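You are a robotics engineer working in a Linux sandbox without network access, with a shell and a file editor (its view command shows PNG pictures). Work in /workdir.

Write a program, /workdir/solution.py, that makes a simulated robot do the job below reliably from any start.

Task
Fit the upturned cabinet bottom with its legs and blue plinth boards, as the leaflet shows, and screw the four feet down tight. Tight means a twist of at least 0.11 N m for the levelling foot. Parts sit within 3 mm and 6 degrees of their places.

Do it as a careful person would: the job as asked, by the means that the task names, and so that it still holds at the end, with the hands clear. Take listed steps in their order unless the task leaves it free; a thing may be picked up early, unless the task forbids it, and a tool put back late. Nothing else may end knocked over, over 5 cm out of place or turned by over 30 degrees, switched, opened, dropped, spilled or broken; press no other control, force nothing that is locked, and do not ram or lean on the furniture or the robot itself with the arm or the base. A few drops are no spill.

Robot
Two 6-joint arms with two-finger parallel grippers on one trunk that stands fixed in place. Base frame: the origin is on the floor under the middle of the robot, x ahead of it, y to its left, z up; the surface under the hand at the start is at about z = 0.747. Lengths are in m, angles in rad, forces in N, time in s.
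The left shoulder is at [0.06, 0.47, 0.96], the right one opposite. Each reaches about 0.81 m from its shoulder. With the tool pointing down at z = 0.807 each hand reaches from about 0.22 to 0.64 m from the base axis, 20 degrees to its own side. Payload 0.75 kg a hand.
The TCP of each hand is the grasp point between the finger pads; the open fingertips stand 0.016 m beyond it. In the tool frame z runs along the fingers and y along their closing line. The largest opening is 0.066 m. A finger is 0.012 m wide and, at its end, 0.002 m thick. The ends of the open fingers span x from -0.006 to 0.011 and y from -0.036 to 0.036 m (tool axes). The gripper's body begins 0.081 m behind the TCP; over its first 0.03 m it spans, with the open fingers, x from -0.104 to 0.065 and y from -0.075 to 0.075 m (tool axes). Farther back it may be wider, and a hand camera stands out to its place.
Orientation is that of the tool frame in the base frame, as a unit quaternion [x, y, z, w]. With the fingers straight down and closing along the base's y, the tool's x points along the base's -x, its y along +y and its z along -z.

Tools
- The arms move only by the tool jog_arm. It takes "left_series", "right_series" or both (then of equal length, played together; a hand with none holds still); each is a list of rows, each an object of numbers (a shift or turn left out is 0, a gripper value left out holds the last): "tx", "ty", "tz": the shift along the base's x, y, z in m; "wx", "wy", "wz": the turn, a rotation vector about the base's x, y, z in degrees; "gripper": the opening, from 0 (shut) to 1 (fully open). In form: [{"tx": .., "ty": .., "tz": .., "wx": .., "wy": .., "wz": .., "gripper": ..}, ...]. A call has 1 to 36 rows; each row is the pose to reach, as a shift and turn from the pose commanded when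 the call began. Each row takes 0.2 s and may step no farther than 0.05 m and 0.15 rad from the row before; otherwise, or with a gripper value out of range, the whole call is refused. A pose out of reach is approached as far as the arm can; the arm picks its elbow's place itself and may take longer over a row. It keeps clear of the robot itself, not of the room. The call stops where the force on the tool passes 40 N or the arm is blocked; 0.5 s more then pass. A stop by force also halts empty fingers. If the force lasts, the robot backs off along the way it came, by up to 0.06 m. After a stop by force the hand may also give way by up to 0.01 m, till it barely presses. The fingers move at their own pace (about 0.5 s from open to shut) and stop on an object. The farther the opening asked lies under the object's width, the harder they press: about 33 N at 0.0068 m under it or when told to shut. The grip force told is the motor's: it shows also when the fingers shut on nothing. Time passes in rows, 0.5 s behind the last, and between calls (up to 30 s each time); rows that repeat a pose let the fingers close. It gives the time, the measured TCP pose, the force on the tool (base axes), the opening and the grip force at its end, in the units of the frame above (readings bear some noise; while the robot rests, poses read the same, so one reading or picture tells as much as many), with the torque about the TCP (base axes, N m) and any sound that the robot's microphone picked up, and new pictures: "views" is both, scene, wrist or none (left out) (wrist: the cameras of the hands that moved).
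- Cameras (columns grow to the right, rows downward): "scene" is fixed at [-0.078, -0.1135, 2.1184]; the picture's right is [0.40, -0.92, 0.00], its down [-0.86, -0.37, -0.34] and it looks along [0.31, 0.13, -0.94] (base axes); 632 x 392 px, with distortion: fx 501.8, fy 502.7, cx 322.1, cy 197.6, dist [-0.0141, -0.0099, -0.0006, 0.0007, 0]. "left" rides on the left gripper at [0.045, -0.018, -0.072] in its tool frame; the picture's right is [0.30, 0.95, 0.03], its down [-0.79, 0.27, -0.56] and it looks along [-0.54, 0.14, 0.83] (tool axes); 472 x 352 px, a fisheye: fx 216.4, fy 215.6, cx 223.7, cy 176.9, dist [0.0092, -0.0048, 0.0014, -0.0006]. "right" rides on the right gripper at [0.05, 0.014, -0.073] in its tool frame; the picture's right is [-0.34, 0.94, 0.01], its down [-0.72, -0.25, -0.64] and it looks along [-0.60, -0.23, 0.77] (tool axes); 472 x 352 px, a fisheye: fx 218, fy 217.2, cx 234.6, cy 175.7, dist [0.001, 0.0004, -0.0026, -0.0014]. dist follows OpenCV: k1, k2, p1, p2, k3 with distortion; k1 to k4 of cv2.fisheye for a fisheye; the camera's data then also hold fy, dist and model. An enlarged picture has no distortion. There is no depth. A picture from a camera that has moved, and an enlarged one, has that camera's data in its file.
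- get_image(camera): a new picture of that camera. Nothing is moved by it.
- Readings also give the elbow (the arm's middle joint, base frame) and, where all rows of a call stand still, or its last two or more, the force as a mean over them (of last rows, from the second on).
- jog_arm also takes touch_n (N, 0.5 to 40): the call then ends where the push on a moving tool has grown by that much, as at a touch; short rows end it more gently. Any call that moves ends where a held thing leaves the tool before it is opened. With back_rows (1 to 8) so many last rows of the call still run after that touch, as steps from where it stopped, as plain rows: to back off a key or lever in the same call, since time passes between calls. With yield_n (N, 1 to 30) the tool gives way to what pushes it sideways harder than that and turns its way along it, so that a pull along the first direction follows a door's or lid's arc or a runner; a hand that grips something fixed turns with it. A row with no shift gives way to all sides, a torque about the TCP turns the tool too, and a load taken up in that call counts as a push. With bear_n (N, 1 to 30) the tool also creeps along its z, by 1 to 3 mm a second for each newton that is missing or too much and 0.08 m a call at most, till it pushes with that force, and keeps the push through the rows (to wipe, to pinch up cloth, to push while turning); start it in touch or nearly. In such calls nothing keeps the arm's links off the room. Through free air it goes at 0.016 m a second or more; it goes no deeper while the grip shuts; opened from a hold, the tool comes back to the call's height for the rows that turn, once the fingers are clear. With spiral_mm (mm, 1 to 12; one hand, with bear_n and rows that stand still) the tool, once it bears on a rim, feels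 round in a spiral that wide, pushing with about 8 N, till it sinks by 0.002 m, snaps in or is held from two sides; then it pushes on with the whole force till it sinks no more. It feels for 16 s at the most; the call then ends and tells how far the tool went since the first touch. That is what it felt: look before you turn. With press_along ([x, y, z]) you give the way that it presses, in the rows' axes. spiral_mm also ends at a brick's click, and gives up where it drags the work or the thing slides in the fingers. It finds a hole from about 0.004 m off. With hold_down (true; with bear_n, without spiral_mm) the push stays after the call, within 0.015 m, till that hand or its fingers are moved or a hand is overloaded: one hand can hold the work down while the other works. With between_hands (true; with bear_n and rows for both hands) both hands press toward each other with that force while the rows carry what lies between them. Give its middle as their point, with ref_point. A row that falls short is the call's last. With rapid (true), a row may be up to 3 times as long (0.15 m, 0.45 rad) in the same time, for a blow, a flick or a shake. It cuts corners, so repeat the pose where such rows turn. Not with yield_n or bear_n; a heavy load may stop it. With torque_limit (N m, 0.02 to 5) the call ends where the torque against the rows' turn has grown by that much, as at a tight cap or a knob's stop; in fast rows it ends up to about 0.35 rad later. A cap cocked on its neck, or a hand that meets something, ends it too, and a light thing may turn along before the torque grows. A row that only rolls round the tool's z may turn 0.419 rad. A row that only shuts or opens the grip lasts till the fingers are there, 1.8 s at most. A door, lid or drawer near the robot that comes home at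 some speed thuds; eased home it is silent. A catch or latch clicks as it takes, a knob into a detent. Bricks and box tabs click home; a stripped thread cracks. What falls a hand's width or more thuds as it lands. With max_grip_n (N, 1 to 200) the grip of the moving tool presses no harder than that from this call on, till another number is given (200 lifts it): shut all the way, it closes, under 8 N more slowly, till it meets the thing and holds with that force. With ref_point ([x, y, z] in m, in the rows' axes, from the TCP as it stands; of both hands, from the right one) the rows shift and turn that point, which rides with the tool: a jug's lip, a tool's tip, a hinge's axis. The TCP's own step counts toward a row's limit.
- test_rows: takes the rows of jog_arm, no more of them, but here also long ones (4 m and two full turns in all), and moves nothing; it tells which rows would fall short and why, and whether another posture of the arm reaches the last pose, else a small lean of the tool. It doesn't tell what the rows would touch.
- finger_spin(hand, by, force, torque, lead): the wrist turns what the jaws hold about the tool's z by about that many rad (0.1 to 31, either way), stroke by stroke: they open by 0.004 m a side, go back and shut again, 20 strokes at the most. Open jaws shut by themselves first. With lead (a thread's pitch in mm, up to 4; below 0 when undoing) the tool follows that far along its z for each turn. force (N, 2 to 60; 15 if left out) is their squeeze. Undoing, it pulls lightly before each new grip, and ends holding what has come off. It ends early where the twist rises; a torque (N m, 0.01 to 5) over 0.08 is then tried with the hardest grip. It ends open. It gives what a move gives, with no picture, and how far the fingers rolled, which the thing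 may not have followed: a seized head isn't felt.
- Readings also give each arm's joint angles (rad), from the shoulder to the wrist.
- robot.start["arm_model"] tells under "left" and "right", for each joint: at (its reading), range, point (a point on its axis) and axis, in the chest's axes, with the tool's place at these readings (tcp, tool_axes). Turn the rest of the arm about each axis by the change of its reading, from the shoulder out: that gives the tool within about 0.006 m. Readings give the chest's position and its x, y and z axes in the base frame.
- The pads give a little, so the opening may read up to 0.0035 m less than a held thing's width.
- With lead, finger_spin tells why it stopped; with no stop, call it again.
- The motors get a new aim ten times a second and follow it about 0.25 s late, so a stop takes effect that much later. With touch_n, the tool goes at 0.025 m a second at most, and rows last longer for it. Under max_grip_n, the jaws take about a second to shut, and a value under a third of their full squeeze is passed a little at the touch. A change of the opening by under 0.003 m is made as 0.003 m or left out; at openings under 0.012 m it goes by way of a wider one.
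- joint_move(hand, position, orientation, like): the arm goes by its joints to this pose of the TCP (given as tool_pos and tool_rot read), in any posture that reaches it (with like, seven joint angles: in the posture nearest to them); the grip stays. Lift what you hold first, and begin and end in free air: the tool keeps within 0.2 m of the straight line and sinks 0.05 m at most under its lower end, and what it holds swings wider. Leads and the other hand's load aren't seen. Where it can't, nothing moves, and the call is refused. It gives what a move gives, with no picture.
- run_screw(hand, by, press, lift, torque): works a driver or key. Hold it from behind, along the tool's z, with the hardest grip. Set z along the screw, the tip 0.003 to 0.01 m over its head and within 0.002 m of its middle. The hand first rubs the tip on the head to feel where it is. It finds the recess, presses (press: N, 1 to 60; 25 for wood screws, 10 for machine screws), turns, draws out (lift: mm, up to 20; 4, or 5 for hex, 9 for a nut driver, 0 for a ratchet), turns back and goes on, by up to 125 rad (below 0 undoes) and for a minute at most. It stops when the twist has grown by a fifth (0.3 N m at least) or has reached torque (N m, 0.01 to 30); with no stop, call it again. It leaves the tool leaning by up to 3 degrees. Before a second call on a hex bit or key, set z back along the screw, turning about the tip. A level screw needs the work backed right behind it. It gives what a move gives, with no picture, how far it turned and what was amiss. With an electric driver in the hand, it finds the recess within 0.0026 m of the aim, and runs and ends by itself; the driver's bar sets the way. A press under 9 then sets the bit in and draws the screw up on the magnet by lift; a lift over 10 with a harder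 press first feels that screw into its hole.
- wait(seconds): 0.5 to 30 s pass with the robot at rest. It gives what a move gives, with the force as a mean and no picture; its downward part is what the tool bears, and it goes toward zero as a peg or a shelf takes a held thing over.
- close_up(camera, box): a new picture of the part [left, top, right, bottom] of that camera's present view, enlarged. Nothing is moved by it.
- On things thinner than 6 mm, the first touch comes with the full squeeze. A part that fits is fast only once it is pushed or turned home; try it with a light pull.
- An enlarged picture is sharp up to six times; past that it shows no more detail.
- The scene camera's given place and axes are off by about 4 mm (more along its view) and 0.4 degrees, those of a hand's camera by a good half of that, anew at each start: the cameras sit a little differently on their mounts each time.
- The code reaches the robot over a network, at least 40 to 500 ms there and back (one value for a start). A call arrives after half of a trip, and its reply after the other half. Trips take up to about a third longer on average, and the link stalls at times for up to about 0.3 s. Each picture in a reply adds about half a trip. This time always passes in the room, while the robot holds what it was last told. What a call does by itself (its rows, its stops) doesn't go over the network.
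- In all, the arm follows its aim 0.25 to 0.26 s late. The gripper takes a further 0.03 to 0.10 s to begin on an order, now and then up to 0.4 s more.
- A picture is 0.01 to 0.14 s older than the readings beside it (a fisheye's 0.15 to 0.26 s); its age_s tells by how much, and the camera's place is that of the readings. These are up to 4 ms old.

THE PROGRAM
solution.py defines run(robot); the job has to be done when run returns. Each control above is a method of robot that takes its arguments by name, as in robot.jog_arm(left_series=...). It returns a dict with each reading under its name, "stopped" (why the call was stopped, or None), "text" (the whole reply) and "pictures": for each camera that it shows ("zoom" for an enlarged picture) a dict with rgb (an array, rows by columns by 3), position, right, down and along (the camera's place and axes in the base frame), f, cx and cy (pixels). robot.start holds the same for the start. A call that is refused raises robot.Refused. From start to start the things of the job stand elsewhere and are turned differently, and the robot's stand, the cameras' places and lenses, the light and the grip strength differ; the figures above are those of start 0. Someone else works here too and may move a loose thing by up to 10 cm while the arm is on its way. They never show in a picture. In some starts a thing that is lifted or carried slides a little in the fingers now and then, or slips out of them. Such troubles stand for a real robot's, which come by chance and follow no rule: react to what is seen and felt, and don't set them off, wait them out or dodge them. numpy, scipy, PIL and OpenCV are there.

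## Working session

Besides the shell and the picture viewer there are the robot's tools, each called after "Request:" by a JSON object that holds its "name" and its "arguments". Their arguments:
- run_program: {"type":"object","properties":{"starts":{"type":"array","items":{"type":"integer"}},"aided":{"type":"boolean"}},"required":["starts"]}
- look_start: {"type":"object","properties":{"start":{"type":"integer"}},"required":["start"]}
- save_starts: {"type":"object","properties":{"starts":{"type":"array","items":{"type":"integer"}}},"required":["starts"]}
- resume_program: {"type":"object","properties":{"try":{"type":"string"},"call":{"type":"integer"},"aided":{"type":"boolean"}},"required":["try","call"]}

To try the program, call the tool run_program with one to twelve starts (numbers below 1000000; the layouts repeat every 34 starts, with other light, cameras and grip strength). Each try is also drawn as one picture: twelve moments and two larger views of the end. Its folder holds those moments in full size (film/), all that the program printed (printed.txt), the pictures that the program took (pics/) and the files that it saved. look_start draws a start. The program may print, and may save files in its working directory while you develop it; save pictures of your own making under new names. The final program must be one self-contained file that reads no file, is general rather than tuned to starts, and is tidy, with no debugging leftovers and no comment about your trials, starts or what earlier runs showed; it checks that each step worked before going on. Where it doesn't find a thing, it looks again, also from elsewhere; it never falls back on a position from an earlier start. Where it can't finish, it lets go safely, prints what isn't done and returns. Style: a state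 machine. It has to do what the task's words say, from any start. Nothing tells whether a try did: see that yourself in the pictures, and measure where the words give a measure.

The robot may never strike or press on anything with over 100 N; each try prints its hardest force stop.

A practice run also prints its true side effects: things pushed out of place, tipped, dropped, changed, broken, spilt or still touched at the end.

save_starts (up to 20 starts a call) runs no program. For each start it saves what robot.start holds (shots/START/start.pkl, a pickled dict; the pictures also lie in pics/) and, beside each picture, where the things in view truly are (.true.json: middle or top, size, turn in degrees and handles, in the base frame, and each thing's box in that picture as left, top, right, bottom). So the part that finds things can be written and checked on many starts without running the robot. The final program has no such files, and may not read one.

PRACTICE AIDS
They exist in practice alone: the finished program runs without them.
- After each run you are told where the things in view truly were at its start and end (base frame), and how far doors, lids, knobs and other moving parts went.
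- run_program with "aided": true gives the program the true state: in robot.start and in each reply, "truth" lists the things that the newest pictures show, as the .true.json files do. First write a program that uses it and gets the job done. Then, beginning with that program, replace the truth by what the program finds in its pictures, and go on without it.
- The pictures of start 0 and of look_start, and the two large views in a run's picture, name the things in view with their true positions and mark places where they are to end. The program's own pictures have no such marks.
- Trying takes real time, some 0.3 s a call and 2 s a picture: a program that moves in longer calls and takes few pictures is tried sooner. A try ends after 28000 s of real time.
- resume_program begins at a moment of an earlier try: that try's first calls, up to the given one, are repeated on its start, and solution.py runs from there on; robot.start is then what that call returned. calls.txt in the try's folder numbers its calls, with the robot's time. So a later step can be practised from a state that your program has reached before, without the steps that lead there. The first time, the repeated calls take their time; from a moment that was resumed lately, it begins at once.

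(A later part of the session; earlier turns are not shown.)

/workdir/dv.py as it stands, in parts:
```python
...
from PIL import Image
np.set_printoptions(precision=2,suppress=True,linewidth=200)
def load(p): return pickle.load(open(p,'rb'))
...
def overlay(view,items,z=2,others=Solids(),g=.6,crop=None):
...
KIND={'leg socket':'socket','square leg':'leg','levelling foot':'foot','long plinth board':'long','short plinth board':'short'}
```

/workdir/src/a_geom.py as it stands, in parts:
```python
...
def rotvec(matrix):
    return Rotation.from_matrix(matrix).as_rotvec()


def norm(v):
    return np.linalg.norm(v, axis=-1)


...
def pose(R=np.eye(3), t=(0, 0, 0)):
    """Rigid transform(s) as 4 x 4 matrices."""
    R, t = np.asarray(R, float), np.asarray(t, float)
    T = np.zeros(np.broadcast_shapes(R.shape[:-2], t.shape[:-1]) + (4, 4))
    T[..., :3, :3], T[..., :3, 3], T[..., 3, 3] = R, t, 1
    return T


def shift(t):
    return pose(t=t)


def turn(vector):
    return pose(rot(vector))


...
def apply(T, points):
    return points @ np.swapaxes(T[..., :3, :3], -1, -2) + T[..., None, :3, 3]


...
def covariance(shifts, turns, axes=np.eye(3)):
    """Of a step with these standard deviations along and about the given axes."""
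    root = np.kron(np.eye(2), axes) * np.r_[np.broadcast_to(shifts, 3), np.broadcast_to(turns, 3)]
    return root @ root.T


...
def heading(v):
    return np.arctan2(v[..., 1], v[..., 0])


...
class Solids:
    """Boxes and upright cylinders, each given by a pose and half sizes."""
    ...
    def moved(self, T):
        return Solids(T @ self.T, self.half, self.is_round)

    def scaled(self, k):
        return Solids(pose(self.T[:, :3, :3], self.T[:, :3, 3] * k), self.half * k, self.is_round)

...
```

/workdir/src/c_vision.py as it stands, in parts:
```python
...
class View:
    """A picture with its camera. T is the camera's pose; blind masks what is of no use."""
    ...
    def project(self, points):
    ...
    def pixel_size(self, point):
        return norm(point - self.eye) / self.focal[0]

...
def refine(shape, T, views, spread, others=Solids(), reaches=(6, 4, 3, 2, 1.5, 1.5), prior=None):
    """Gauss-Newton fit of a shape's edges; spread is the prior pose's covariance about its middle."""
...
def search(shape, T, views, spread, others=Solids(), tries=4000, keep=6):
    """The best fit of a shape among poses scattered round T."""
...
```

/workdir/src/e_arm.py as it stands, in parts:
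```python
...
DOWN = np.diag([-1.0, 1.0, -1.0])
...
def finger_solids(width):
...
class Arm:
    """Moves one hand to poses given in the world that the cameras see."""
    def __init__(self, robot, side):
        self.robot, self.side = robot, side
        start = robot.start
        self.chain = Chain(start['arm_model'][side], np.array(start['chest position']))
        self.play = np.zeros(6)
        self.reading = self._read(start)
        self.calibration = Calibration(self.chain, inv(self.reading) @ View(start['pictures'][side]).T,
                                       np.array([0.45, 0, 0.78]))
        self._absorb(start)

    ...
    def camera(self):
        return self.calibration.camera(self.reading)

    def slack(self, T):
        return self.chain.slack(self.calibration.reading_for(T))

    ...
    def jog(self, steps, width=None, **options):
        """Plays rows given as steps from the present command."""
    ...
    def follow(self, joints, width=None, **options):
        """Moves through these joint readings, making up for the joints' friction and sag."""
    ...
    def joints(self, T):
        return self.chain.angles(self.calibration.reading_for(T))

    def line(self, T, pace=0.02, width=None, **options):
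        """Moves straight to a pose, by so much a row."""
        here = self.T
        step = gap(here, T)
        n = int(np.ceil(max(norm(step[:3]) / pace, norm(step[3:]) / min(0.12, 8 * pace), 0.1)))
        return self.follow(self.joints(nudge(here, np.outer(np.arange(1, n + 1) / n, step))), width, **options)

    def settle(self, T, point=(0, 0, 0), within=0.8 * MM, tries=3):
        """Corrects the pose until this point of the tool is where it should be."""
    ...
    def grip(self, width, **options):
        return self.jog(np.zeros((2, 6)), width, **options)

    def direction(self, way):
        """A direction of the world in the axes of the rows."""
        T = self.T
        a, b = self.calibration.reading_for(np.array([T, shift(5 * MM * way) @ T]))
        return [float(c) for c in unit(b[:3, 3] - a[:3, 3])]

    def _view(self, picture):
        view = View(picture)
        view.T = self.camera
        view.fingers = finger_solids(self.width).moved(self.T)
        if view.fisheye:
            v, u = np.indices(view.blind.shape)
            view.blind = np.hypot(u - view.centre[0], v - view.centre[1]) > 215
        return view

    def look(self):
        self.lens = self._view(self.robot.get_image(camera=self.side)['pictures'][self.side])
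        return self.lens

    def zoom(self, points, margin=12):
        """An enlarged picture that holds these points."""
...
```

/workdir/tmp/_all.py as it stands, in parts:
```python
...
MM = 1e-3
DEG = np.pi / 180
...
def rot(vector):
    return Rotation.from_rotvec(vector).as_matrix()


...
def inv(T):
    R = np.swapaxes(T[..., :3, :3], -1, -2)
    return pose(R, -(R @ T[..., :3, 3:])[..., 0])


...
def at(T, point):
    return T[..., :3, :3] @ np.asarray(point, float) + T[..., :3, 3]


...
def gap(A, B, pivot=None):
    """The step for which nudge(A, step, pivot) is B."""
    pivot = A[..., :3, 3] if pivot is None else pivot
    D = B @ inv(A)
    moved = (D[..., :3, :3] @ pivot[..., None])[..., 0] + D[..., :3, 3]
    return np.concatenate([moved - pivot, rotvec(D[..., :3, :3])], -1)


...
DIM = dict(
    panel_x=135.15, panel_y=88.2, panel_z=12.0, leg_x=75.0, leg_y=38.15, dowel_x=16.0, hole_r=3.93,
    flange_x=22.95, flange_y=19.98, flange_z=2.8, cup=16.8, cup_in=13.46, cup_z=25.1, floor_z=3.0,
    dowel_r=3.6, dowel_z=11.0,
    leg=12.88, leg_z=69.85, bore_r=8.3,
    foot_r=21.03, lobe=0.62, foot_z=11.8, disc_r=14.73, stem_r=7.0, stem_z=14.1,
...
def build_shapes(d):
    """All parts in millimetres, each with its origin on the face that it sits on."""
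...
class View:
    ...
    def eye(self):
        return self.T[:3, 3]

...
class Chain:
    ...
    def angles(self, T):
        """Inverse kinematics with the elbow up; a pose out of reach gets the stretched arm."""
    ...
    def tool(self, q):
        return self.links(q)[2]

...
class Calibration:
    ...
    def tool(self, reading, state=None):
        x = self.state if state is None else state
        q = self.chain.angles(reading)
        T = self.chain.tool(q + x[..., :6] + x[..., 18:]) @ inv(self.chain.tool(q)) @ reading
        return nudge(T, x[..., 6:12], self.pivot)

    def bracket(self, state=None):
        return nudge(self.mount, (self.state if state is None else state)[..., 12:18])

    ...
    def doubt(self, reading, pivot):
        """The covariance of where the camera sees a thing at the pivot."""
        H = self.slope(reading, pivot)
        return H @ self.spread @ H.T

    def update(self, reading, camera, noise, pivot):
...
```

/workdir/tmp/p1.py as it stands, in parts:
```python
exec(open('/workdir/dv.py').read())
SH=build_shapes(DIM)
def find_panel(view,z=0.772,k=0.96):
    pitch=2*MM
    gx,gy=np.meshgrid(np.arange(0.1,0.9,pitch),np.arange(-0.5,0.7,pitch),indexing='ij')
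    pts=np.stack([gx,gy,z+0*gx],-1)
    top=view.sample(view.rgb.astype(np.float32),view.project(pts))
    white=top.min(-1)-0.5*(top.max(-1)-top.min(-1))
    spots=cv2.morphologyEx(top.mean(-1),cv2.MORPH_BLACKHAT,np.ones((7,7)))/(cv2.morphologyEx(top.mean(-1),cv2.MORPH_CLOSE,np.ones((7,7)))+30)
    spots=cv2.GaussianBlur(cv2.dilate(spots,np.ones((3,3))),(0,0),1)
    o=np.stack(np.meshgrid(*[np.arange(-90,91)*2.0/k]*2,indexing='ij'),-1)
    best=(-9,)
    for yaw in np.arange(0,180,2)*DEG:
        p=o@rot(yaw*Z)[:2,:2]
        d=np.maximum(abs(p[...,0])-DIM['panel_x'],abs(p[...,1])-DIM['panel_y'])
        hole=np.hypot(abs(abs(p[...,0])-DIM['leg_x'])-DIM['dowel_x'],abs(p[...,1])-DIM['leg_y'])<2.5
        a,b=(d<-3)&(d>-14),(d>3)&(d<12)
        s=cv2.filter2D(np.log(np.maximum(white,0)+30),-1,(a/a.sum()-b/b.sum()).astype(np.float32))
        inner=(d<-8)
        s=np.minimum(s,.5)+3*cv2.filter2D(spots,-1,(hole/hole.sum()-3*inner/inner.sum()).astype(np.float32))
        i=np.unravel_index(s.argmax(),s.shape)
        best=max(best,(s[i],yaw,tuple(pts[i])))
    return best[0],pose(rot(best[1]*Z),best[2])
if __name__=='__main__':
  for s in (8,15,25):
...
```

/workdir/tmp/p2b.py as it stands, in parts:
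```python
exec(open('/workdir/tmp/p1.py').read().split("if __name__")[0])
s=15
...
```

```bash
cd /workdir; python3 - <<'E'
s=open('src/e_arm.py').read()
s=s.replace('''        view = View(picture)
        view.T = self.camera
''','''        view = View(picture)
        self.reading = view.T @ inv(self.calibration.mount)
        view.T = self.camera
''')
open('src/e_arm.py','w').write(s)
E
cat > devlog.py <<'E'
import pickle,glob,sys,types,os,time
def build():
    src=''.join(open(f).read() for f in sorted(glob.glob('/workdir/src/[a-z]_*.py')))
    open('asm_src.py','w').write(src)
    m=types.ModuleType('asm'); sys.modules['asm']=m
    exec(compile(src,os.path.abspath('asm_src.py'),'exec'),m.__dict__); return m
class Logged:
    """robot wrapper: counts calls, keeps replies, survives pickling"""
    real=None
    def __init__(s,robot): Logged.real=robot; s.start=robot.start; s.Refused=robot.Refused; s.n=0; s.log=[]; s.truth=robot.start.get('truth')
    def __getstate__(s): return {'n':s.n}
    def __setstate__(s,d): s.__dict__.update(d); s.log=[]; s.start=Logged.real.start if Logged.real else None; s.Refused=Logged.real.Refused if Logged.real else Exception; s.truth=None
    def __getattr__(s,name):
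        if name.startswith('__'): raise AttributeError(name)
        def f(**k):
            r=getattr(Logged.real,name)(**k); s.n+=1
            s.log.append((s.n,name,k,r)); s.truth=r.get('truth',s.truth)
            return r
        return f
    def save(s): pickle.dump(s.log,open('log.pkl','wb'))
def checkpoint(obj,n): pickle.dump(obj,open(f'ck{n}.pkl','wb'))
E
cat > ex.py <<'E'
import sys; sys.path.insert(0,'/workdir')
import devlog,pickle,time,traceback
asm=devlog.build(); globals().update({k:v for k,v in asm.__dict__.items() if not k.startswith('__')})
from PIL import Image
np.set_printoptions(precision=2,suppress=True,linewidth=200)
exec(open('/workdir/dv.py').read().split('np.set_printoptions')[1].split('\n',1)[1])
exec('def find_panel'+open('/workdir/tmp/p1.py').read().split('def find_panel')[1].split('if __name__')[0])
U=np.array([1e3]*3+[57.3]*3)
SH=build_shapes(DIM)
PARK={'left':pose(rot(60*DEG*Z)@DOWN,[0.2,0.75,1.05]),'right':pose(rot(-60*DEG*Z)@DOWN,[0.2,-0.75,1.05])}
def transit(a,T,width=None):
    q0,q1=a.chain.angles(a.reading),a.joints(T)
    for n in range(1,200):
        qs=q0+(q1-q0)*(np.arange(n+1)/n)[:,None]; Ts=a.chain.tool(qs); d=gap(Ts[:-1],Ts[1:])
        if norm(d[:,:3]).max()<.035 and norm(d[:,3:]).max()<.125: break
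    return a.follow(qs[1:],width)
class W: pass
def snap(w,name,view,items):
    Image.fromarray(overlay(view,items,z=2,g=.6)).save(f'{w.R.n:03d}_{name}.jpg',quality=88)
def landmark(w):
    s=w.S['panel']
    for kind,T in w.fitted: s=s+w.S[kind].moved(inv(w.P)@T)
    return s
def fix(w,a,views,others=Solids(),tries=3000):
    sh=landmark(w); piv=at(w.P,sh.middle)
    cov=a.calibration.doubt(a.reading,piv)*2+covariance(.5*MM,.002)
    f=search(sh,w.P,views,cov,others,tries=tries)
    cam=w.P@inv(f.T)@a.camera
    print('   fix %.2f n=%d'%(f.score,f.count),gap(a.camera,cam,a.T[:3,3])*U)
    if f.score>.45:
        noise=np.linalg.inv(f.information-np.linalg.inv(cov)+np.diag([1e2]*6))*.5+covariance(.1*MM,.0003)
        a.calibration.update(a.reading,cam,noise,piv)
        for v in views: v.T=a.camera; v.fingers=finger_solids(a.width).moved(a.T)
    return f
def setup(robot):
    w=W(); w.R=R=devlog.Logged(robot); w.arms={h:Arm(R,h) for h in PARK}; w.fitted=[]
    for h,a in w.arms.items(): transit(a,PARK[h])
    r=R.get_image(camera='scene'); c=View(r['pictures']['scene']); w.truth=r['truth']
    q,P=find_panel(c); P=P@turn(np.pi*Z*(P[1,0]<0))
    u,v=c.project(P[:3,3]); half=.27/c.pixel_size(P[:3,3])
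    z=View(R.close_up(camera='scene',box=[int(x) for x in (max(0,u-half),max(0,v-half*.62),min(632,u+half),min(392,v+half*.62))])['pictures']['zoom'])
    k=np.mean([t['size'][0] for t in w.truth if t['name'].startswith('short')])/.1299
    w.k=k; w.S={n:s.scaled(k*MM) for n,s in SH.items()}
    f=search(w.S['panel'],P,[c],covariance([.004,.004,.02],[.005,.005,.03])); f=refine(w.S['panel'],f.T,[z],covariance([.01,.01,.03],[.004,.004,.03]),reaches=(10,8,6,4,3,2,1.5,1.5),prior=P)
    w.P=f.T; print('panel',f.score,k,w.P[:3,3],rotvec(w.P[:3,:3])/DEG)
    for h,a in w.arms.items():
        for i,(dz,spin,tilt) in enumerate(((.2,0,20),(.13,-70,10),(.15,70,0))):
            p=w.P[:3,3]+dz*Z; az=heading(p-a.chain.shoulder); p=p-.05*rot(az*Z)@X
            transit(a,pose(rot(az*Z)@rot(-tilt*DEG*Y*0)@rot(spin*DEG*Z)@DOWN,p))
            v=a.look(); f=fix(w,a,[v],tries=30000 if i==0 else 6000); snap(w,'cal',v,[(w.S['panel'],w.P)])
        print(h,a.calibration.state*1e3)
        transit(a,PARK[h])
    w.parts=[]
    for t in w.truth:
        kind=KIND[t['name']]; T=pose(rot(t['yaw']*DEG*Z),t['centre']); T=T@shift(-w.S[kind].middle)
        w.parts.append([kind,T])
    return w
def grasp_frame(T,point,yaw,tilt=0):
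    return T@pose(rot(yaw*Z)@DOWN@rot(tilt*Y),point)@shift((-4*MM,0,-7*MM))
def pick(w,a,part,G,open_,size):
    kind,T=part; sh=w.S[kind]
    hover=T@G@shift(-.05*Z); high=hover.copy(); high[2,3]=max(high[2,3],.95)
    transit(a,high,open_); a.line(hover)
    v=a.zoom(apply(T,sh.points),45)
    f=search(sh,T,[v],covariance([6*MM,6*MM,6*MM],[.02,.02,.06]))
    print('  seen %.2f'%f.score,gap(T,f.T)*U); snap(w,'see',v,[(sh,f.T)])
    T=part[1]=f.T
    a.line(T@G@shift(-.025*Z)); print('  settle',a.settle(T@G@shift(-.025*Z))*U)
    a.line(T@G,.01); print('  at',gap(a.T,T@G)*U); a.settle(T@G,within=1.2*MM,tries=1)
    a.grip(0); print('  width %.1f of %.1f'%(a.width*1e3,size*w.k),gap(a.T,T@G)*U)
    a.held=inv(a.camera)@T; a.shape=sh
    r=a.line(shift(.03*Z)@a.T,.01)
    up=a.T.copy(); up[2,3]=.95; a.line(up)
def inhand(w,a,v,wide=False):
    T=a.camera@a.held
    f=search(a.shape,T,[v],covariance([2*MM,2*MM,2*MM],[.03,.04,.03],a.T[:3,:3]) if wide else covariance(.7*MM,.015),tries=3000)
    print('   inhand %.2f n=%d'%(f.score,f.count),gap(inv(a.T)@T,inv(a.T)@f.T)*U,'tool frame',(inv(a.T)@f.T)[:3,3]*1e3)
    a.held=inv(a.camera)@f.T
def tool_for(a,goal): return goal@inv(a.held)@inv(a.calibration.bracket())
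def part_pose(a): return a.camera@a.held
def aim(w,a,goal,point,wide=False):
    p=at(inv(a.T)@part_pose(a),point)
    print('  settle',a.settle(tool_for(a,goal),p)*U)
def see(w,a,goal,wide=False,name='aim'):
    l=a.look(); v=a.zoom(np.r_[apply(goal,a.shape.points),apply(part_pose(a),a.shape.points)],40)
    inhand(w,a,v,wide); fix(w,a,[l,v],a.shape.solids.moved(part_pose(a)))
    snap(w,name,v,[(landmark(w),w.P,(0,255,0)),(a.shape,part_pose(a))])
    print('   part-goal',gap(goal,part_pose(a))*U)
def press(w,a,goal,rows=3,**k):
    r=a.jog(np.zeros((rows,6)),press_along=a.direction(-Z),**k)
    print('  press',k,'->',gap(goal,part_pose(a))*U,r['stopped'],tail(r)); return r
def tail(r): return ' | '.join(l for l in r['text'].split('\n') if not l.startswith(('left_','right_','chest','truth')))[:420]
def choose(a,part,goal,point,yaws,sym):
    best=None
    for y in yaws:
        for tilt in (0,10,-10,20,-20,30,-30):
            G=grasp_frame(np.eye(4),point,y,tilt*DEG)
            for s in sym:
                g=goal@turn(s*Z)
                sl=min(a.slack(T@G) for T in (part[1],g,shift(.1*Z)@g,shift(.1*Z)@part[1]))
                cost=abs(tilt)/30+.1*abs(a.joints(g@G)[5])+.1*abs(a.joints(part[1]@G)[5])+100*max(0,.01-sl)
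                if best is None or cost<best[0]: best=(cost,G,g,tilt)
    return best
def slot(w,i,j,z=0): return w.P@shift(np.array([i*DIM['leg_x'],j*DIM['leg_y'],z])*w.k*MM)
def put(w,kind,goal,point,yaws,sym,open_,size,depth,tip=(0,0,0)):
    opts=[(choose(a,p,goal,np.array(point)*w.k*MM,yaws,sym),a,p) for a in w.arms.values() for p in w.parts if p[0]==kind]
    (cost,G,goal,tilt),a,part=min(opts,key=lambda o:o[0][0]); print(kind,a.side,'cost',cost,'tilt',tilt,part[1][:3,3],'call',w.R.n)
    for b in w.arms.values():
        if b is not a and norm(b.T[:3,3]-PARK[b.side][:3,3])>.1: transit(b,PARK[b.side])
    pick(w,a,part,G,open_,size); w.parts=[p for p in w.parts if p is not part]
    T=tool_for(a,goal); high=T.copy(); high[2,3]=max(.95,T[2,3]+depth+.03); transit(a,high)
    a.line(tool_for(a,shift((depth+.02)*Z)@goal)); see(w,a,goal,True)
    a.line(tool_for(a,shift((depth+.005)*Z)@goal),.005); aim(w,a,shift((depth+.005)*Z)@goal,tip); see(w,a,goal)
    aim(w,a,shift((depth+.003)*Z)@goal,tip)
    return a,goal
def release(w,a,kind,goal,open_):
    a.grip(open_); a.line(a.T@shift(-.04*Z),.01); w.fitted.append((kind,goal))
    v=a.zoom(apply(goal,w.S[kind].points),60); fix(w,a,[v]); f=search(w.S[kind],goal,[v],covariance(2*MM,.03))
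    print('  after %.2f'%f.score,gap(goal,f.T)*U); snap(w,'done',v,[(w.S[kind],f.T)])
    up=a.T.copy(); up[2,3]=.95; a.line(up)
    devlog.checkpoint(w,w.R.n); print('CHECKPOINT',w.R.n)
def resume(robot,path):
    devlog.Logged.real=robot; return pickle.load(open('/workdir/runs/'+path,'rb'))
E
cat > solution.py <<'E'
import sys; sys.path.insert(0,'/workdir')
from ex import *
def run(robot):
    w=setup(robot)
    try:
        devlog.checkpoint(w,w.R.n); print('CHECKPOINT',w.R.n)
        for i,j in ((-1,-1),(1,-1),(-1,1),(1,1)):
            a,goal=put(w,'socket',slot(w,i,j),(0,0,16),np.arange(4)*np.pi/2,(0,np.pi),.05,33.6,.0108)
            press(w,a,goal,bear_n=8,spiral_mm=5)
            press(w,a,goal,rows=10,bear_n=25)
            see(w,a,goal,name='in')
            release(w,a,'socket',goal,.046)
    except Exception: traceback.print_exc(file=sys.stdout)
    w.R.save()
E
cd tmp && python3 -c "
import sys; sys.path.insert(0,'/workdir')
from ex import *
print(SH['socket'].middle,SH['long'].middle)"
```

```text
[0.   0.   7.05] [ 0.   20.64 34.85]
```

Request:
{"name": "run_program", "arguments": {"starts": [8], "aided": true}}

```text
start 8: the program ran to its end; ended at 326 s after 153 calls; force stops 0; side effects: none; picture: runs/009_start8/film.png
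truly, at the start (base frame, m): leg socket middle [0.303, 0.122, 0.787], turned 84.0 degrees; square leg middle [0.28, -0.189, 0.805], turned 84.0 degrees; leg socket middle [0.295, 0.037, 0.787], turned 76.0 degrees; square leg middle [0.344, -0.196, 0.805], turned 84.0 degrees; leg socket middle [0.52, -0.281, 0.786], turned -127.0 degrees; square leg middle [0.54, -0.136, 0.803], turned 24.0 degrees; leg socket middle [0.275, -0.125, 0.787], turned -100.0 degrees; square leg middle [0.545, -0.228, 0.803], turned 111.0 degrees; long plinth board middle [0.427, 0.186, 0.803], turned -11.0 degrees; short plinth board middle [0.293, -0.328, 0.803], turned 174.0 degrees; long plinth board middle [0.426, 0.287, 0.803], turned -5.0 degrees; short plinth board middle [0.459, -0.346, 0.803], turned 174.0 degrees; levelling foot middle [0.273, -0.26, 0.785], turned -149.0 degrees; levelling foot middle [0.337, -0.266, 0.785], turned 115.0 degrees; levelling foot middle [0.402, -0.273, 0.785], turned 90.0 degrees; levelling foot middle [0.287, -0.031, 0.781], turned 132.0 degrees
truly, at the end (base frame, m): leg socket middle [0.471, 0.022, 0.802], turned -179.0 degrees; square leg middle [0.269, -0.216, 0.805], turned 85.0 degrees; leg socket middle [0.447, -0.107, 0.791], turned 86.0 degrees; leg socket middle [0.507, -0.28, 0.785], turned -120.0 degrees; square leg middle [0.527, -0.157, 0.803], turned 25.0 degrees; leg socket middle [0.373, -0.101, 0.791], turned -95.0 degrees; square leg middle [0.535, -0.249, 0.803], turned 112.0 degrees; long plinth board middle [0.408, 0.162, 0.803], turned -10.0 degrees; short plinth board middle [0.285, -0.356, 0.803], turned 175.0 degrees; long plinth board middle [0.404, 0.263, 0.803], turned -4.0 degrees; short plinth board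 middle [0.452, -0.37, 0.803], turned 176.0 degrees; levelling foot middle [0.392, -0.297, 0.785], turned 91.0 degrees; levelling foot middle [0.272, -0.058, 0.781], turned 133.0 degrees; cabinet bottom panel middle [0.416, -0.031, 0.776], turned -95.0 degrees; plinth kit board middle [0.392, -0.029, 0.771], turned -95.0 degrees; plinth leaflet middle [0.686, -0.033, 0.891], turned -96.0 degrees
rt-goal [ 1.23  1.23 15.45  0.34 -0.11  0.2 ]
  settle [0.14 0.07 0.04 0.09 0.1  0.25]
  press {'bear_n': 8, 'spiral_mm': 5} -> [-1.05 -0.78  1.39  0.59 -0.88 -0.43] stopped in row 3 (right hand): it sank and bears again, or is held from two sides; the commanded pose is now the measured one clock: 249.6 | right joints allow a turn about the tool's z of: [3.491, -2.443] | the right tool went since the first touch: [-0.0029, -0.0033, -0.0096] | stopped in row 3 (right hand): it sank and bears again, or is held from two sides; the commanded pose is now the measured one
  press {'bear_n': 25} -> [ 0.49  0.46  1.82  1.29 -1.33 -0.27] None clock: 252.3 | right joints allow a turn about the tool's z of: [3.491, -2.443]
   inhand 0.72 n=173 [-0.14 -0.02  0.07 -0.02  0.4   0.13] tool frame [ 3.1   0.15 22.33]
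   fix 0.50 n=399 [-0.45 -0.26  0.09 -0.08  0.03  0.02]
   part-goal [ 0.33  0.75  1.62  0.89 -1.35 -0.46]
   fix 0.81 n=244 [-0.22 -0.01 -0.9   0.03 -0.07  0.05]
  after 0.79 [-0.08 -0.24  0.33 -0.6  -0.04 -0.31]
CHECKPOINT 122
socket right cost 1.208942854578992 tilt -30 [ 0.52 -0.28  0.78] call 122
  seen 0.80 [3.4  5.08 4.41 0.21 0.35 0.54]
  settle [ 0.05 -0.55  0.29  0.04 -0.07 -0.27]
  at [-0.8  -4.8  -4.54 -0.04  0.43 -0.73]
  width 32.7 of 33.1 [-2.57 -6.43 -5.3  -0.65  0.53 -0.04]
   inhand 0.17 n=99 [-0.66  0.17 -0.24 -0.07  0.37  0.27] tool frame [19.99 -1.6  21.35]
   fix 0.36 n=496 [ 0.55 -1.2  -0.25 -0.14 -0.23  0.08]
   part-goal [ 0.56  0.66 30.67 -0.34  0.08 -0.26]
  settle [ 1.78  0.07  0.88 -0.03 -0.17 -0.13]
   inhand 0.01 n=99 [-0.01  0.   -0.01 -0.    0.01  0.  ] tool frame [19.97 -1.6  21.34]
   fix 0.27 n=405 [ 0.82 -1.06 -0.8  -0.15 -0.15  0.05]
   part-goal [-1.52  0.21 14.99  0.12  0.05  0.1 ]
  settle [-0.83  0.59  1.02 -0.08  0.13  0.29]
  press {'bear_n': 8, 'spiral_mm': 5} -> [ -0.23   8.56 -11.08   1.69  -0.76  -1.52] None clock: 310.6 | right joints allow a turn about the tool's z of: [3.84, -2.269] | the right tool went since the first touch: [-0.0015, 0.0067, -0.0039]
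  press {'bear_n': 25} -> [  0.94  11.21 -10.88   2.55  -1.17  -1.24] None clock: 313.3 | right joints allow a turn about the tool's z of: [3.84, -2.269]
   inhand 0.01 n=99 [-0.  0. -0.  0.  0. -0.] tool frame [19.97 -1.6  21.34]
   fix 0.26 n=195 [ 0.2  -3.16 -1.82 -0.29  0.06 -0.1 ]
   part-goal [  1.29  11.53 -10.85   2.76  -1.25  -1.36]
   fix 0.02 n=72 [-0.31  0.14  0.05  0.01  0.04  0.02]
  after 0.05 [ 0.27 -0.22 -0.19  0.04  0.02  0.06]
CHECKPOINT 153
```

```bash
cd /workdir; cut -c1-260 runs/009_start8/printed.txt | head -90; ls runs/009_start8
```

```text
panel 0.9422237608202276 0.9853733641262511 [ 0.43 -0.    0.79] [ 0.02 -0.05 84.12]
   fix 0.91 n=294 [-0.16 12.04  0.    2.22  1.46 -1.66]
   fix 0.93 n=291 [ 1.63  0.73  2.21 -0.04  0.91  0.51]
   fix 0.92 n=299 [ 4.39 -0.09 -0.05  0.14  0.13 -0.12]
left [13.52 -0.56 -0.07 -2.75 52.4  36.31  3.94  1.1   1.29  0.86  0.82 -1.22 -1.4  -1.65 -0.02 -0.31 -1.22  1.28  0.37 -0.38  0.12  1.74 -1.1   1.53]
   fix 0.91 n=306 [-0.57  8.66 10.    2.83 -0.89 -0.11]
   fix 0.91 n=253 [-2.43  2.12 -0.19 -0.19 -0.17  0.18]
   fix 0.91 n=256 [-1.15 -0.89 -0.11 -0.13  0.13  0.06]
right [  6.24   8.84  -5.26  12.38 -32.03   8.    -1.46   1.12   2.79   1.09   0.96  -0.64   0.78   0.12  -0.25  -0.4   -0.75   0.15   0.1    0.01   0.21   0.26   1.18  -0.44]
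CHECKPOINT 23
socket right cost 0.09083248147550596 tilt 0 [0.29 0.04 0.78] call 23
  seen 0.88 [ 2.6   3.01  5.83 -0.35  0.25  0.03]
  settle [-0.2  -0.82 -1.09 -0.4   0.05 -0.04]
  at [-0.11 -0.11 -5.52 -0.14  0.1  -0.01]
  width 38.2 of 33.1 [ 0.35 -0.18  0.99 -0.09 -0.14  0.  ]
   inhand 0.76 n=179 [-0.38  0.27 -0.4  -0.14 -0.78 -0.09] tool frame [ 3.74 -0.17 21.37]
   fix 0.87 n=245 [-1.21 -3.02 -0.52  0.08 -0.08 -0.13]
   part-goal [-1.47 -2.91 31.18  1.02  0.04 -0.12]
  settle [-0.05  0.29 -0.61 -0.13 -0.13 -0.05]
   inhand 0.73 n=178 [ 0.01  0.03 -0.03 -0.02  0.01 -0.08] tool frame [ 4.19  0.1  21.06]
   fix 0.92 n=186 [-0.26 -0.39 -0.29 -0.02 -0.03  0.  ]
   part-goal [ 0.04 -0.52 16.04  0.17  0.02  0.05]
  settle [-1.46 -1.25  2.6  -0.07  0.48  0.02]
  press {'bear_n': 8, 'spiral_mm': 5} -> [-0.99 -0.16  1.4   1.64 -1.73 -0.56] stopped in row 3 (right hand): it sank and bears again, or is held from two sides; the commanded pose is now the measured one clock: 114.1 | right joints allow a turn about the tool
  press {'bear_n': 25} -> [ 1.62  1.53  0.33  2.16 -2.5  -0.4 ] None clock: 116.8 | right joints allow a turn about the tool's z of: [3.665, -2.269]
   inhand 0.57 n=179 [-0.61 -0.75 -0.59 -0.5   0.67  0.14] tool frame [ 3.59 -0.64 20.47]
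   fix 0.91 n=155 [-1.16 -0.85 -0.3  -0.03  0.17 -0.07]
   part-goal [ 1.5   1.38  0.49  1.55 -1.86 -0.63]
   fix 0.63 n=235 [-0.05 -0.13 -1.05  0.02  0.01  0.04]
  after 0.76 [-0.09  0.13  0.21 -0.4   0.33 -0.05]
CHECKPOINT 54
socket left cost 0.5148650373737048 tilt -10 [0.3  0.12 0.78] call 54
  seen 0.77 [-0.41  2.47  1.93 -0.39 -0.51 -0.22]
  settle [-0.12  1.56  0.3   0.35  0.11 -0.09]
  at [ 0.39 -1.73  2.43 -0.46 -0.37 -0.14]
  width 32.2 of 33.1 [ 0.42  0.96  0.22  0.3  -0.31  0.12]
   inhand 0.80 n=172 [-2.05  0.23 -2.35  0.81 -0.19 -0.37] tool frame [ 5.76  0.65 19.74]
   fix 0.78 n=620 [ 1.53 -1.74  1.66  0.06  0.42  0.23]
   part-goal [ 2.29 -4.66 37.34 -0.29  0.94 -0.02]
  settle [-1.06  0.27 -2.75  0.1   0.35 -0.22]
   inhand 0.80 n=163 [-0.09  0.04  0.07  0.11  0.1  -0.  ] tool frame [ 5.43  0.89 20.21]
   fix 0.76 n=561 [ 0.22 -0.4  -0.02  0.01  0.06  0.11]
   part-goal [ 1.36 -0.92 18.39  0.11 -0.21  0.26]
  settle [ 0.43  0.64 -1.44  0.17 -0.24  0.2 ]
  press {'bear_n': 8, 'spiral_mm': 5} -> [10.58 -6.58 11.06 -1.88 -2.08  0.49] None clock: 188.5 | left joints allow a turn about the tool's z of: [2.094, -4.014] | the left tool went since the first touch: [0.0052, -0.0005, 0.0]
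  press {'bear_n': 25} -> [ 12.31 -11.3    9.76  -2.99  -3.07   0.81] None clock: 191.2 | left joints allow a turn about the tool's z of: [2.094, -4.014]
   inhand 0.65 n=164 [-0.28  0.05  0.15 -0.07  0.26  0.06] tool frame [ 5.11  0.9  20.45]
   fix 0.80 n=432 [0.11 0.87 0.8  0.14 0.   0.12]
   part-goal [ 12.48 -10.98  10.47  -2.54  -3.13   0.84]
   fix 0.52 n=441 [ 0.39 -0.64 -0.19 -0.1  -0.04  0.07]
  after 0.13 [-3.93  0.67 -1.87 -0.24 -0.44 -0.16]
CHECKPOINT 89
socket right cost 0.09911216181877393 tilt 0 [ 0.28 -0.12  0.78] call 89
  seen 0.85 [ 2.61  2.03  5.67 -0.26  0.35  0.37]
  settle [ 0.19 -0.37 -0.08 -0.16  0.23  0.05]
  at [ 0.52 -0.23  1.16  0.08 -0.    0.09]
  width 32.2 of 33.1 [ 0.3   1.37  0.37  0.16 -0.08  0.09]
   inhand 0.77 n=173 [ 0.6   0.23 -0.11 -0.33 -0.8  -0.08] tool frame [ 3.13  0.14 22.28]
   fix 0.58 n=547 [-0.63 -0.46 -0.99  0.06  0.09 -0.16]
   part-goal [ 0.37  0.05 30.79  1.01  0.3   0.2 ]
  settle [-0.66 -0.84  0.15 -0.28 -0.1  -0.08]
   inhand 0.78 n=173 [ 0.09 -0.01 -0.08  0.04  0.09 -0.13] tool frame [ 3.25  0.17 22.26]
   fix 0.52 n=467 [ 0.19  0.19 -0.1   0.05 -0.07  0.02]
   part-goal [ 1.23  1.23 15.45  0.34 -0.11  0.2 ]
  settle [0.14 0.07 0.04 0.09 0.1  0.25]
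  press {'bear_n': 8, 'spiral_mm': 5} -> [-1.05 -0.78  1.39  0.59 -0.88 -0.43] stopped in row 3 (right hand): it sank and bears again, or is held from two sides; the commanded pose is now the measured one clock: 249.6 | right joints allow a turn about the tool
  press {'bear_n': 25} -> [ 0.49  0.46  1.82  1.29 -1.33 -0.27] None clock: 252.3 | right joints allow a turn about the tool's z of: [3.491, -2.443]
   inhand 0.72 n=173 [-0.14 -0.02  0.07 -0.02  0.4   0.13] tool frame [ 3.1   0.15 22.33]
   fix 0.50 n=399 [-0.45 -0.26  0.09 -0.08  0.03  0.02]
   part-goal [ 0.33  0.75  1.62  0.89 -1.35 -0.46]
   fix 0.81 n=244 [-0.22 -0.01 -0.9   0.03 -0.07  0.05]
  after 0.79 [-0.08 -0.24  0.33 -0.6  -0.04 -0.31]
CHECKPOINT 122
socket right cost 1.208942854578992 tilt -30 [ 0.52 -0.28  0.78] call 122
  seen 0.80 [3.4  5.08 4.41 0.21 0.35 0.54]
  settle [ 0.05 -0.55  0.29  0.04 -0.07 -0.27]
  at [-0.8  -4.8  -4.54 -0.04  0.43 -0.73]
  width 32.7 of 33.1 [-2.57 -6.43 -5.3  -0.65  0.53 -0.04]
   inhand 0.17 n=99 [-0.66  0.17 -0.24 -0.07  0.37  0.27] tool frame [19.99 -1.6  21.35]
   fix 0.36 n=496 [ 0.55 -1.2  -0.25 -0.14 -0.23  0.08]
   part-goal [ 0.56  0.66 30.67 -0.34  0.08 -0.26]
  settle [ 1.78  0.07  0.88 -0.03 -0.17 -0.13]
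   inhand 0.01 n=99 [-0.01  0.   -0.01 -0.    0.01  0.  ] tool frame [19.97 -1.6  21.34]
   fix 0.27 n=405 [ 0.82 -1.06 -0.8  -0.15 -0.15  0.05]
   part-goal [-1.52  0.21 14.99  0.12  0.05  0.1 ]
  settle [-0.83  0.59  1.02 -0.08  0.13  0.29]
  press {'bear_n': 8, 'spiral_mm': 5} -> [ -0.23   8.56 -11.08   1.69  -0.76  -1.52] None clock: 310.6 | right joints allow a turn about the tool's z of: [3.84, -2.269] | the right tool went since the first touch: [-0.0015, 0.0067, -0.0039]
  press {'bear_n': 25} -> [  0.94  11.21 -10.88   2.55  -1.17  -1.24] None clock: 313.3 | right joints allow a turn about the tool's z of: [3.84, -2.269]
   inhand 0.01 n=99 [-0.  0. -0.  0.  0. -0.] tool frame [19.97 -1.6  21.34]
   fix 0.26 n=195 [ 0.2  -3.16 -1.82 -0.29  0.06 -0.1 ]
008_cal.jpg
010_cal.jpg
012_cal.jpg
017_cal.jpg
019_cal.jpg
021_cal.jpg
027_see.jpg
040_aim.jpg
043_aim.jpg
050_in.jpg
053_done.jpg
059_see.jpg
072_aim.jpg
078_aim.jpg
085_in.jpg
088_done.jpg
094_see.jpg
107_aim.jpg
113_aim.jpg
118_in.jpg
121_done.jpg
125_see.jpg
136_aim.jpg
142_aim.jpg
149_in.jpg
152_done.jpg
asm_src.py
calls.txt
ck122.pkl
ck153.pkl
ck23.pkl
ck54.pkl
ck89.pkl
film
film.png
log.pkl
pics
printed.txt
solution.py
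```

View /workdir/runs/009_start8/film.png

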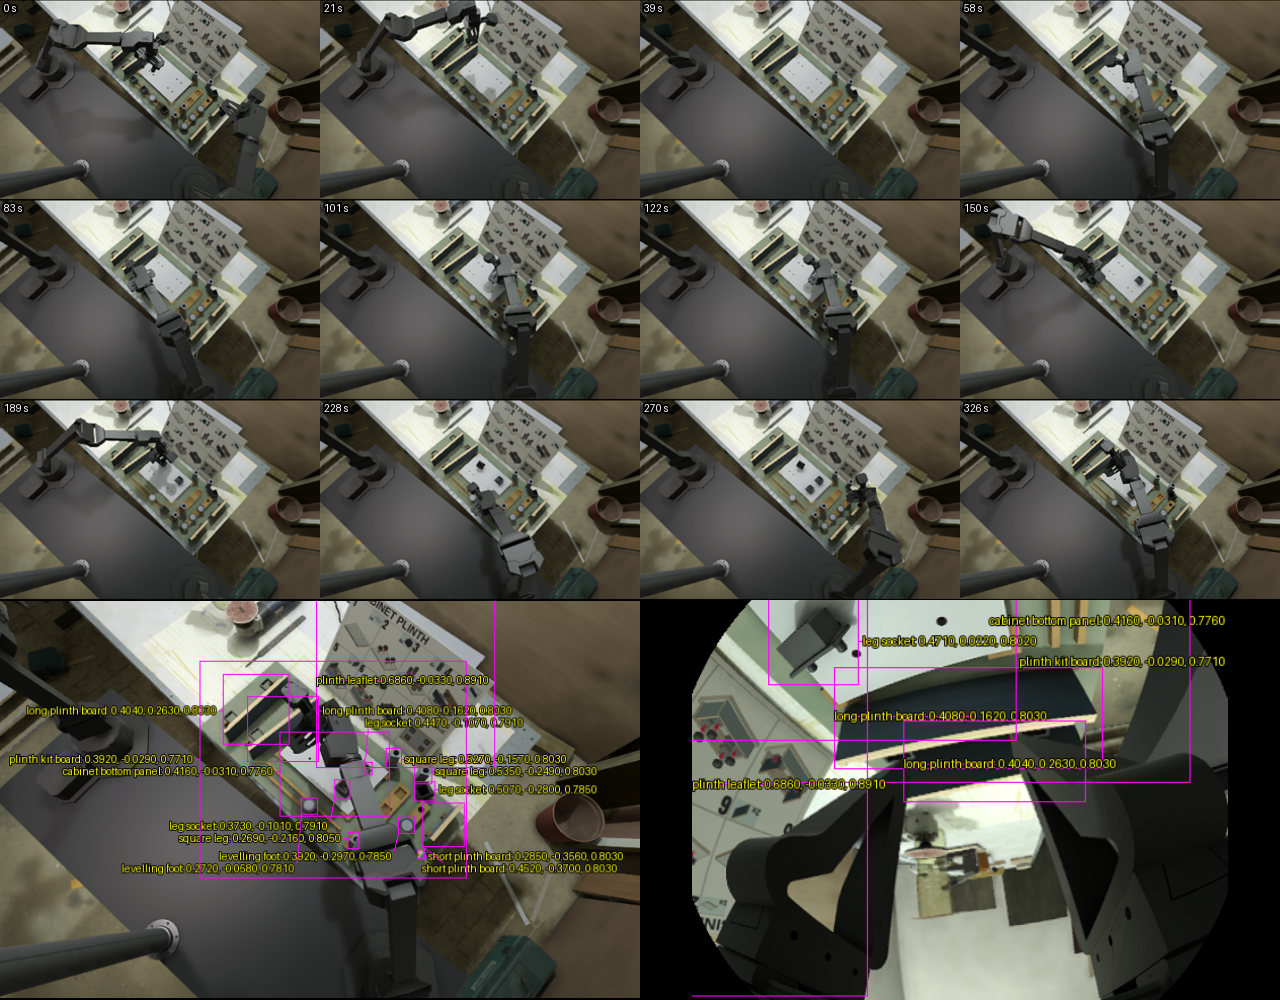

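```bash
cd /workdir; cat > lg.py <<'E'
import sys,pickle,glob,numpy as np
np.set_printoptions(precision=1,suppress=True,linewidth=220)
d=glob.glob('/workdir/runs/'+sys.argv[1]+'*')[0]; L=pickle.load(open(d+'/log.pkl','rb'))
a,b=int(sys.argv[2]),int(sys.argv[3]); h='right'
for n,name,k,r in L:
    if 'left_series' in k or k.get('hand')=='left': h='left'
    if 'right_series' in k or k.get('hand')=='right': h='right'
    if not a<=n<=b: continue
    if h+'_tool_pos' not in r: print(n,name,k); continue
    rows=k.get(h+'_series',[{}]); l=rows[-1]
    ex=[t for t in r['text'].split('\n') if not t.startswith(('left_','right_','chest','truth','clock')) and 'joints allow' not in t]
    print(n,h[0],len(rows),np.array([l.get(c,0)*(1e3 if c[0]=='t' else 1) for c in('tx','ty','tz','wx','wy','wz')]),{x:y for x,y in k.items() if x not in(h+'_series','press_along')} or '','pos',np.array(r[h+'_tool_pos'])*1e3,'F',np.array(r[h+'_force']),'M',r[h+'_torque'],'w %.1f %.0fN'%(r[h+'_gripper_width']*1e3,r[h+'_finger_force']),' | '.join(ex)[:230])
E
python3 lg.py 009 122 140; python3 lg.py 009 27 48;python3 lg.py 009 76 84
cat > sh.py <<'E'
import sys,glob
from PIL import Image,ImageDraw
d=glob.glob('/workdir/runs/'+sys.argv[1]+'*')[0]; cols=int(sys.argv[2]); size=int(sys.argv[3])
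fs=[f for p in sys.argv[4:] for f in sorted(glob.glob(d+'/'+p+'*'))if f[-3:] in('jpg','png')]
W=Image.new('RGB',(size*cols,size*((len(fs)+cols-1)//cols)))
for i,f in enumerate(fs):
    im=Image.open(f).convert('RGB'); s=size/max(im.size); im=im.resize((int(im.width*s),int(im.height*s)),Image.LANCZOS); ImageDraw.Draw(im).text((3,3),f.split('/')[-1],fill=(255,255,0)); W.paste(im,(i%cols*size,i//cols*size))
W.save('/workdir/tmp/m.png')
E
python3 sh.py 009 4 470 027 043 050 053 078 085 125 136
```

```text
122 r 7 [ -4.   -5.2 127.3  -0.   -0.   -0.2]  pos [388.8 -83.4 943.9] F [-0.2  0.2 -3.3] M [-0.01, -0.06, -0.08] w 46.2 0N 
123 r 8 [ 114.1 -224.2  -11.3   29.3   -9.   -28.2]  pos [ 502.7 -303.3  943.6] F [7.1 2.1 0. ] M [-0.03, 0.05, -0.07] w 50.4 0N 
124 r 6 [  -2.6    8.1 -116.3    0.9    1.2    1. ]  pos [ 499.6 -298.7  836.2] F [ 1.  -0.7  3.1] M [-0.04, 0.09, -0.02] w 50.4 0N 
125 close_up {'camera': 'right', 'box': [142, 16, 312, 186]}
126 r 2 [ 14.   15.3 -14.7   0.2   0.5   0.6]  pos [ 508.4 -284.3  816.7] F [-6.  -1.3  2.9] M [-0.04, -0.06, 0.02] w 50.4 0N 
127 r 2 [ 4.3  0.5  2.7 -0.3 -0.6 -0.2]  pos [ 512.6 -283.3  818.9] F [-6.7 -2.6  1. ] M [0.03, -0.01, 0.06] w 50.4 0N 
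128 r 3 [  8.3  10.9 -20.9   0.1  -0.4   0.3]  pos [ 520.8 -268.7  802.1] F [-8.8 -1.8  9.2] M [-0.4, 0.24, -0.07] w 50.4 0N 
129 r 2 [-2.9 -5.5 -6.3 -0.1  0.8 -0.7]  pos [ 522.1 -266.7  802.8] F [-2.3  2.3 10.3] M [-0.58, 0.52, -0.16] w 50.4 0N 
130 r 2 [0. 0. 0. 0. 0. 0.]  pos [ 522.6 -266.9  802.9] F [-2.7  2.  10.3] M [-0.49, 0.36, -0.2] w 32.7 33N 
131 r 4 [ 6.7  1.  45.5  0.5 -1.6 -0.7]  pos [ 522.7 -273.3  825.9] F [ 0.3  0.2 -4.4] M [0.02, -0.06, 0.01] w 32.7 33N 
132 r 6 [ -3.4  -6.8 113.3  -1.   -0.   -0.6]  pos [ 522.9 -278.5  912.9] F [ 0.7 -0.2  0.5] M [-0.06, 0.1, 0.01] w 0.0 24N stopped in row 5 (right hand): the held thing left the tool; the commanded pose is now the measured one
133 r 12 [-124.1  350.7   20.2   -0.7   -0.4   30.5]  pos [399.   71.  928.9] F [ -8.2 -11.5  -2. ] M [0.05, -0.04, 0.05] w 0.0 25N 
134 r 5 [   5.4    0.1 -100.7    0.5   -0.2    0.3]  pos [402.9  73.  835.2] F [0.8 1.5 2.1] M [-0.05, 0.07, -0.01] w 0.0 25N 
135 get_image {'camera': 'right'}
136 close_up {'camera': 'right', 'box': [94, 0, 330, 236]}
137 r 3 [ -0.9  -0.6 -16.5   0.3   0.1   0.3]  pos [403.   72.3 818.7] F [1.8 2.5 2.6] M [-0.08, 0.08, -0.05] w 0.0 25N 
138 r 2 [-2.9  4.1 11.9  0.8 -1.   0.4]  pos [401.8  69.8 812.1] F [ 4.8  6.3 -2.4] M [0.04, -0.02, -0.13] w 0.0 26N 
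139 r 2 [ 0.8  2.4  8.3  0.3 -0.2 -0.1]  pos [401.1  69.6 815.1] F [ 3.1  4.  -4.1] M [-0.09, 0.09, -0.03] w 0.0 25N 
140 r 2 [ 4.8  0.7  5.3  0.9 -0.6 -0. ]  pos [401.1  72.4 819.3] F [ 0.9  2.7 -3.5] M [-0.12, 0.06, -0.03] w 0.0 25N 
27 close_up {'camera': 'right', 'box': [146, 15, 315, 185]}
28 r 2 [  4.9   5.3 -17.4   0.1   0.3  -0.9]  pos [301.3  32.5 823. ] F [ -5.1 -11.6  -0.3] M [-0.02, 0.02, 0.09] w 49.9 0N 
29 r 2 [ 0.7  0.5  8.8  0.9 -0.4  0.1]  pos [302.3  32.6 820.5] F [ 2.9  6.4 -2.4] M [0.05, -0.03, 0.01] w 49.9 0N 
30 r 2 [-4.   1.3  3.8  0.  -0.3  0.4]  pos [303.   32.2 822.5] F [ 5.2  9.8 -2.2] M [0.11, 0.0, 0.03] w 49.9 0N 
31 r 2 [-1.9  0.7  1.8  0.3  0.2 -0.1]  pos [301.9  33.2 825.4] F [ 6.3 13.6 -2. ] M [-0.05, -0.03, 0.07] w 49.9 0N 
32 r 3 [ -1.1  -3.7 -37.9  -1.5   0.4   0. ]  pos [301.6  32.1 804.9] F [-0.1  0.2  2. ] M [-0.05, 0.09, 0.09] w 49.9 0N 
33 r 2 [-0.3 -0.  -5.5 -0.   0.3 -0. ]  pos [301.3  32.1 798.7] F [1.2 0.7 1.5] M [-0.11, -0.01, 0.03] w 49.9 0N 
34 r 2 [0. 0. 0. 0. 0. 0.]  pos [301.1  32.1 798.4] F [-2.8 -6.5  4. ] M [0.19, -0.15, 0.03] w 38.2 33N 
35 r 4 [ 2.2  5.2 46.3  1.8 -0.9 -0.1]  pos [301.3  31.1 823.2] F [ 0.9  0.4 -4.6] M [0.0, -0.09, 0.06] w 38.2 33N 
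36 r 6 [ -2.5  -3.6 104.7  -1.2   0.6  -0.2]  pos [300.9  33.8 945.9] F [ -5.6 -13.1  -2.5] M [0.03, -0.05, 0.1] w 38.2 33N 
37 r 6 [ 166.5 -124.1    6.1    1.4   -0.2    8.3]  pos [468.1 -90.  940.8] F [12. 11.  2.] M [-0.03, 0.07, -0.08] w 38.2 33N 
38 r 6 [  -3.7    2.3 -122.9   -1.2    1.     0.7]  pos [462.8 -89.6 832.4] F [-1.2 -0.8  1.4] M [0.04, 0.01, -0.04] w 38.2 33N 
39 get_image {'camera': 'right'}
40 close_up {'camera': 'right', 'box': [121, 28, 333, 240]}
41 r 4 [  3.2   5.  -12.3  -0.7  -0.4  -0.5]  pos [464.5 -86.6 816.6] F [-9.5 -8.7  0.1] M [0.07, -0.02, 0.1] w 38.2 33N 
42 get_image {'camera': 'right'}
43 close_up {'camera': 'right', 'box': [124, 33, 332, 241]}
44 r 2 [-0.1  0.5 -2.2 -0.2  0.  -0.1]  pos [464.4 -86.2 815.7] F [-6.7 -6.6  0.9] M [-0.01, 0.11, 0.1] w 38.2 33N 
45 r 2 [ 0.3  0.3 -1.5 -0.2 -0.1  0. ]  pos [465.1 -85.8 812.8] F [-9.3 -9.7  0.3] M [0.08, 0.03, 0.09] w 38.2 33N 
46 r 2 [ 2.9 -2.5  5.3  1.  -0.5 -0.3]  pos [465.9 -84.8 811.5] F [10.6  9.6  0.2] M [-0.09, -0.02, 0.1] w 38.2 33N 
47 r 3 [0. 0. 0. 0. 0. 0.] {'bear_n': 8, 'spiral_mm': 5} pos [462.9 -86.9 801.4] F [-3.  -3.   1.2] M [0.18, -0.02, 0.0] w 38.2 33N the right tool went since the first touch: [-0.0025, -0.0023, -0.0096] | stopped in row 3 (right hand): it sank and bears again, or is held from two sides; the commanded pose is now the measured one
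48 r 10 [0. 0. 0. 0. 0. 0.] {'bear_n': 25} pos [465.2 -85.4 800.2] F [-7.7 -8.3 28. ] M [-0.36, 0.58, 0.1] w 38.2 33N 
76 l 2 [ 1.   0.2 -2.4  0.  -0.2 -0.6]  pos [476.1  51.9 825.4] F [-7.   6.7  1.2] M [-0.01, 0.06, 0.08] w 32.2 33N 
77 get_image {'camera': 'left'}
78 close_up {'camera': 'left', 'box': [139, 43, 347, 251]}
79 l 2 [-0.8  6.3 -9.2  0.4  0.7  0.2]  pos [474.9  52.4 819.1] F [ 2.  -1.2  2.2] M [0.1, 0.03, 0.01] w 32.2 33N 
80 l 2 [ 2.8 -1.6  8.2 -0.4 -0.5  0.6]  pos [473.6  53.7 819.3] F [-6.3  5.2 -0.2] M [-0.06, -0.05, -0.07] w 32.2 33N 
81 l 2 [ 1.2 -1.3  2.3 -0.4 -0.4 -0.5]  pos [474.6  52.1 822.2] F [-8.1  6.4  0. ] M [0.06, 0.03, 0.06] w 32.2 33N 
82 l 3 [0. 0. 0. 0. 0. 0.] {'bear_n': 8, 'spiral_mm': 5} pos [484.7  46.8 818.6] F [ 9.7 -5.9  7.5] M [0.22, 0.01, -0.13] w 32.2 33N the left tool went since the first touch: [0.0052, -0.0005, 0.0]
83 l 10 [0. 0. 0. 0. 0. 0.] {'bear_n': 25} pos [486.   42.5 817.6] F [-0.2  2.9 26.7] M [0.66, 0.47, -0.07] w 32.2 33N 
84 get_image {'camera': 'left'}
```

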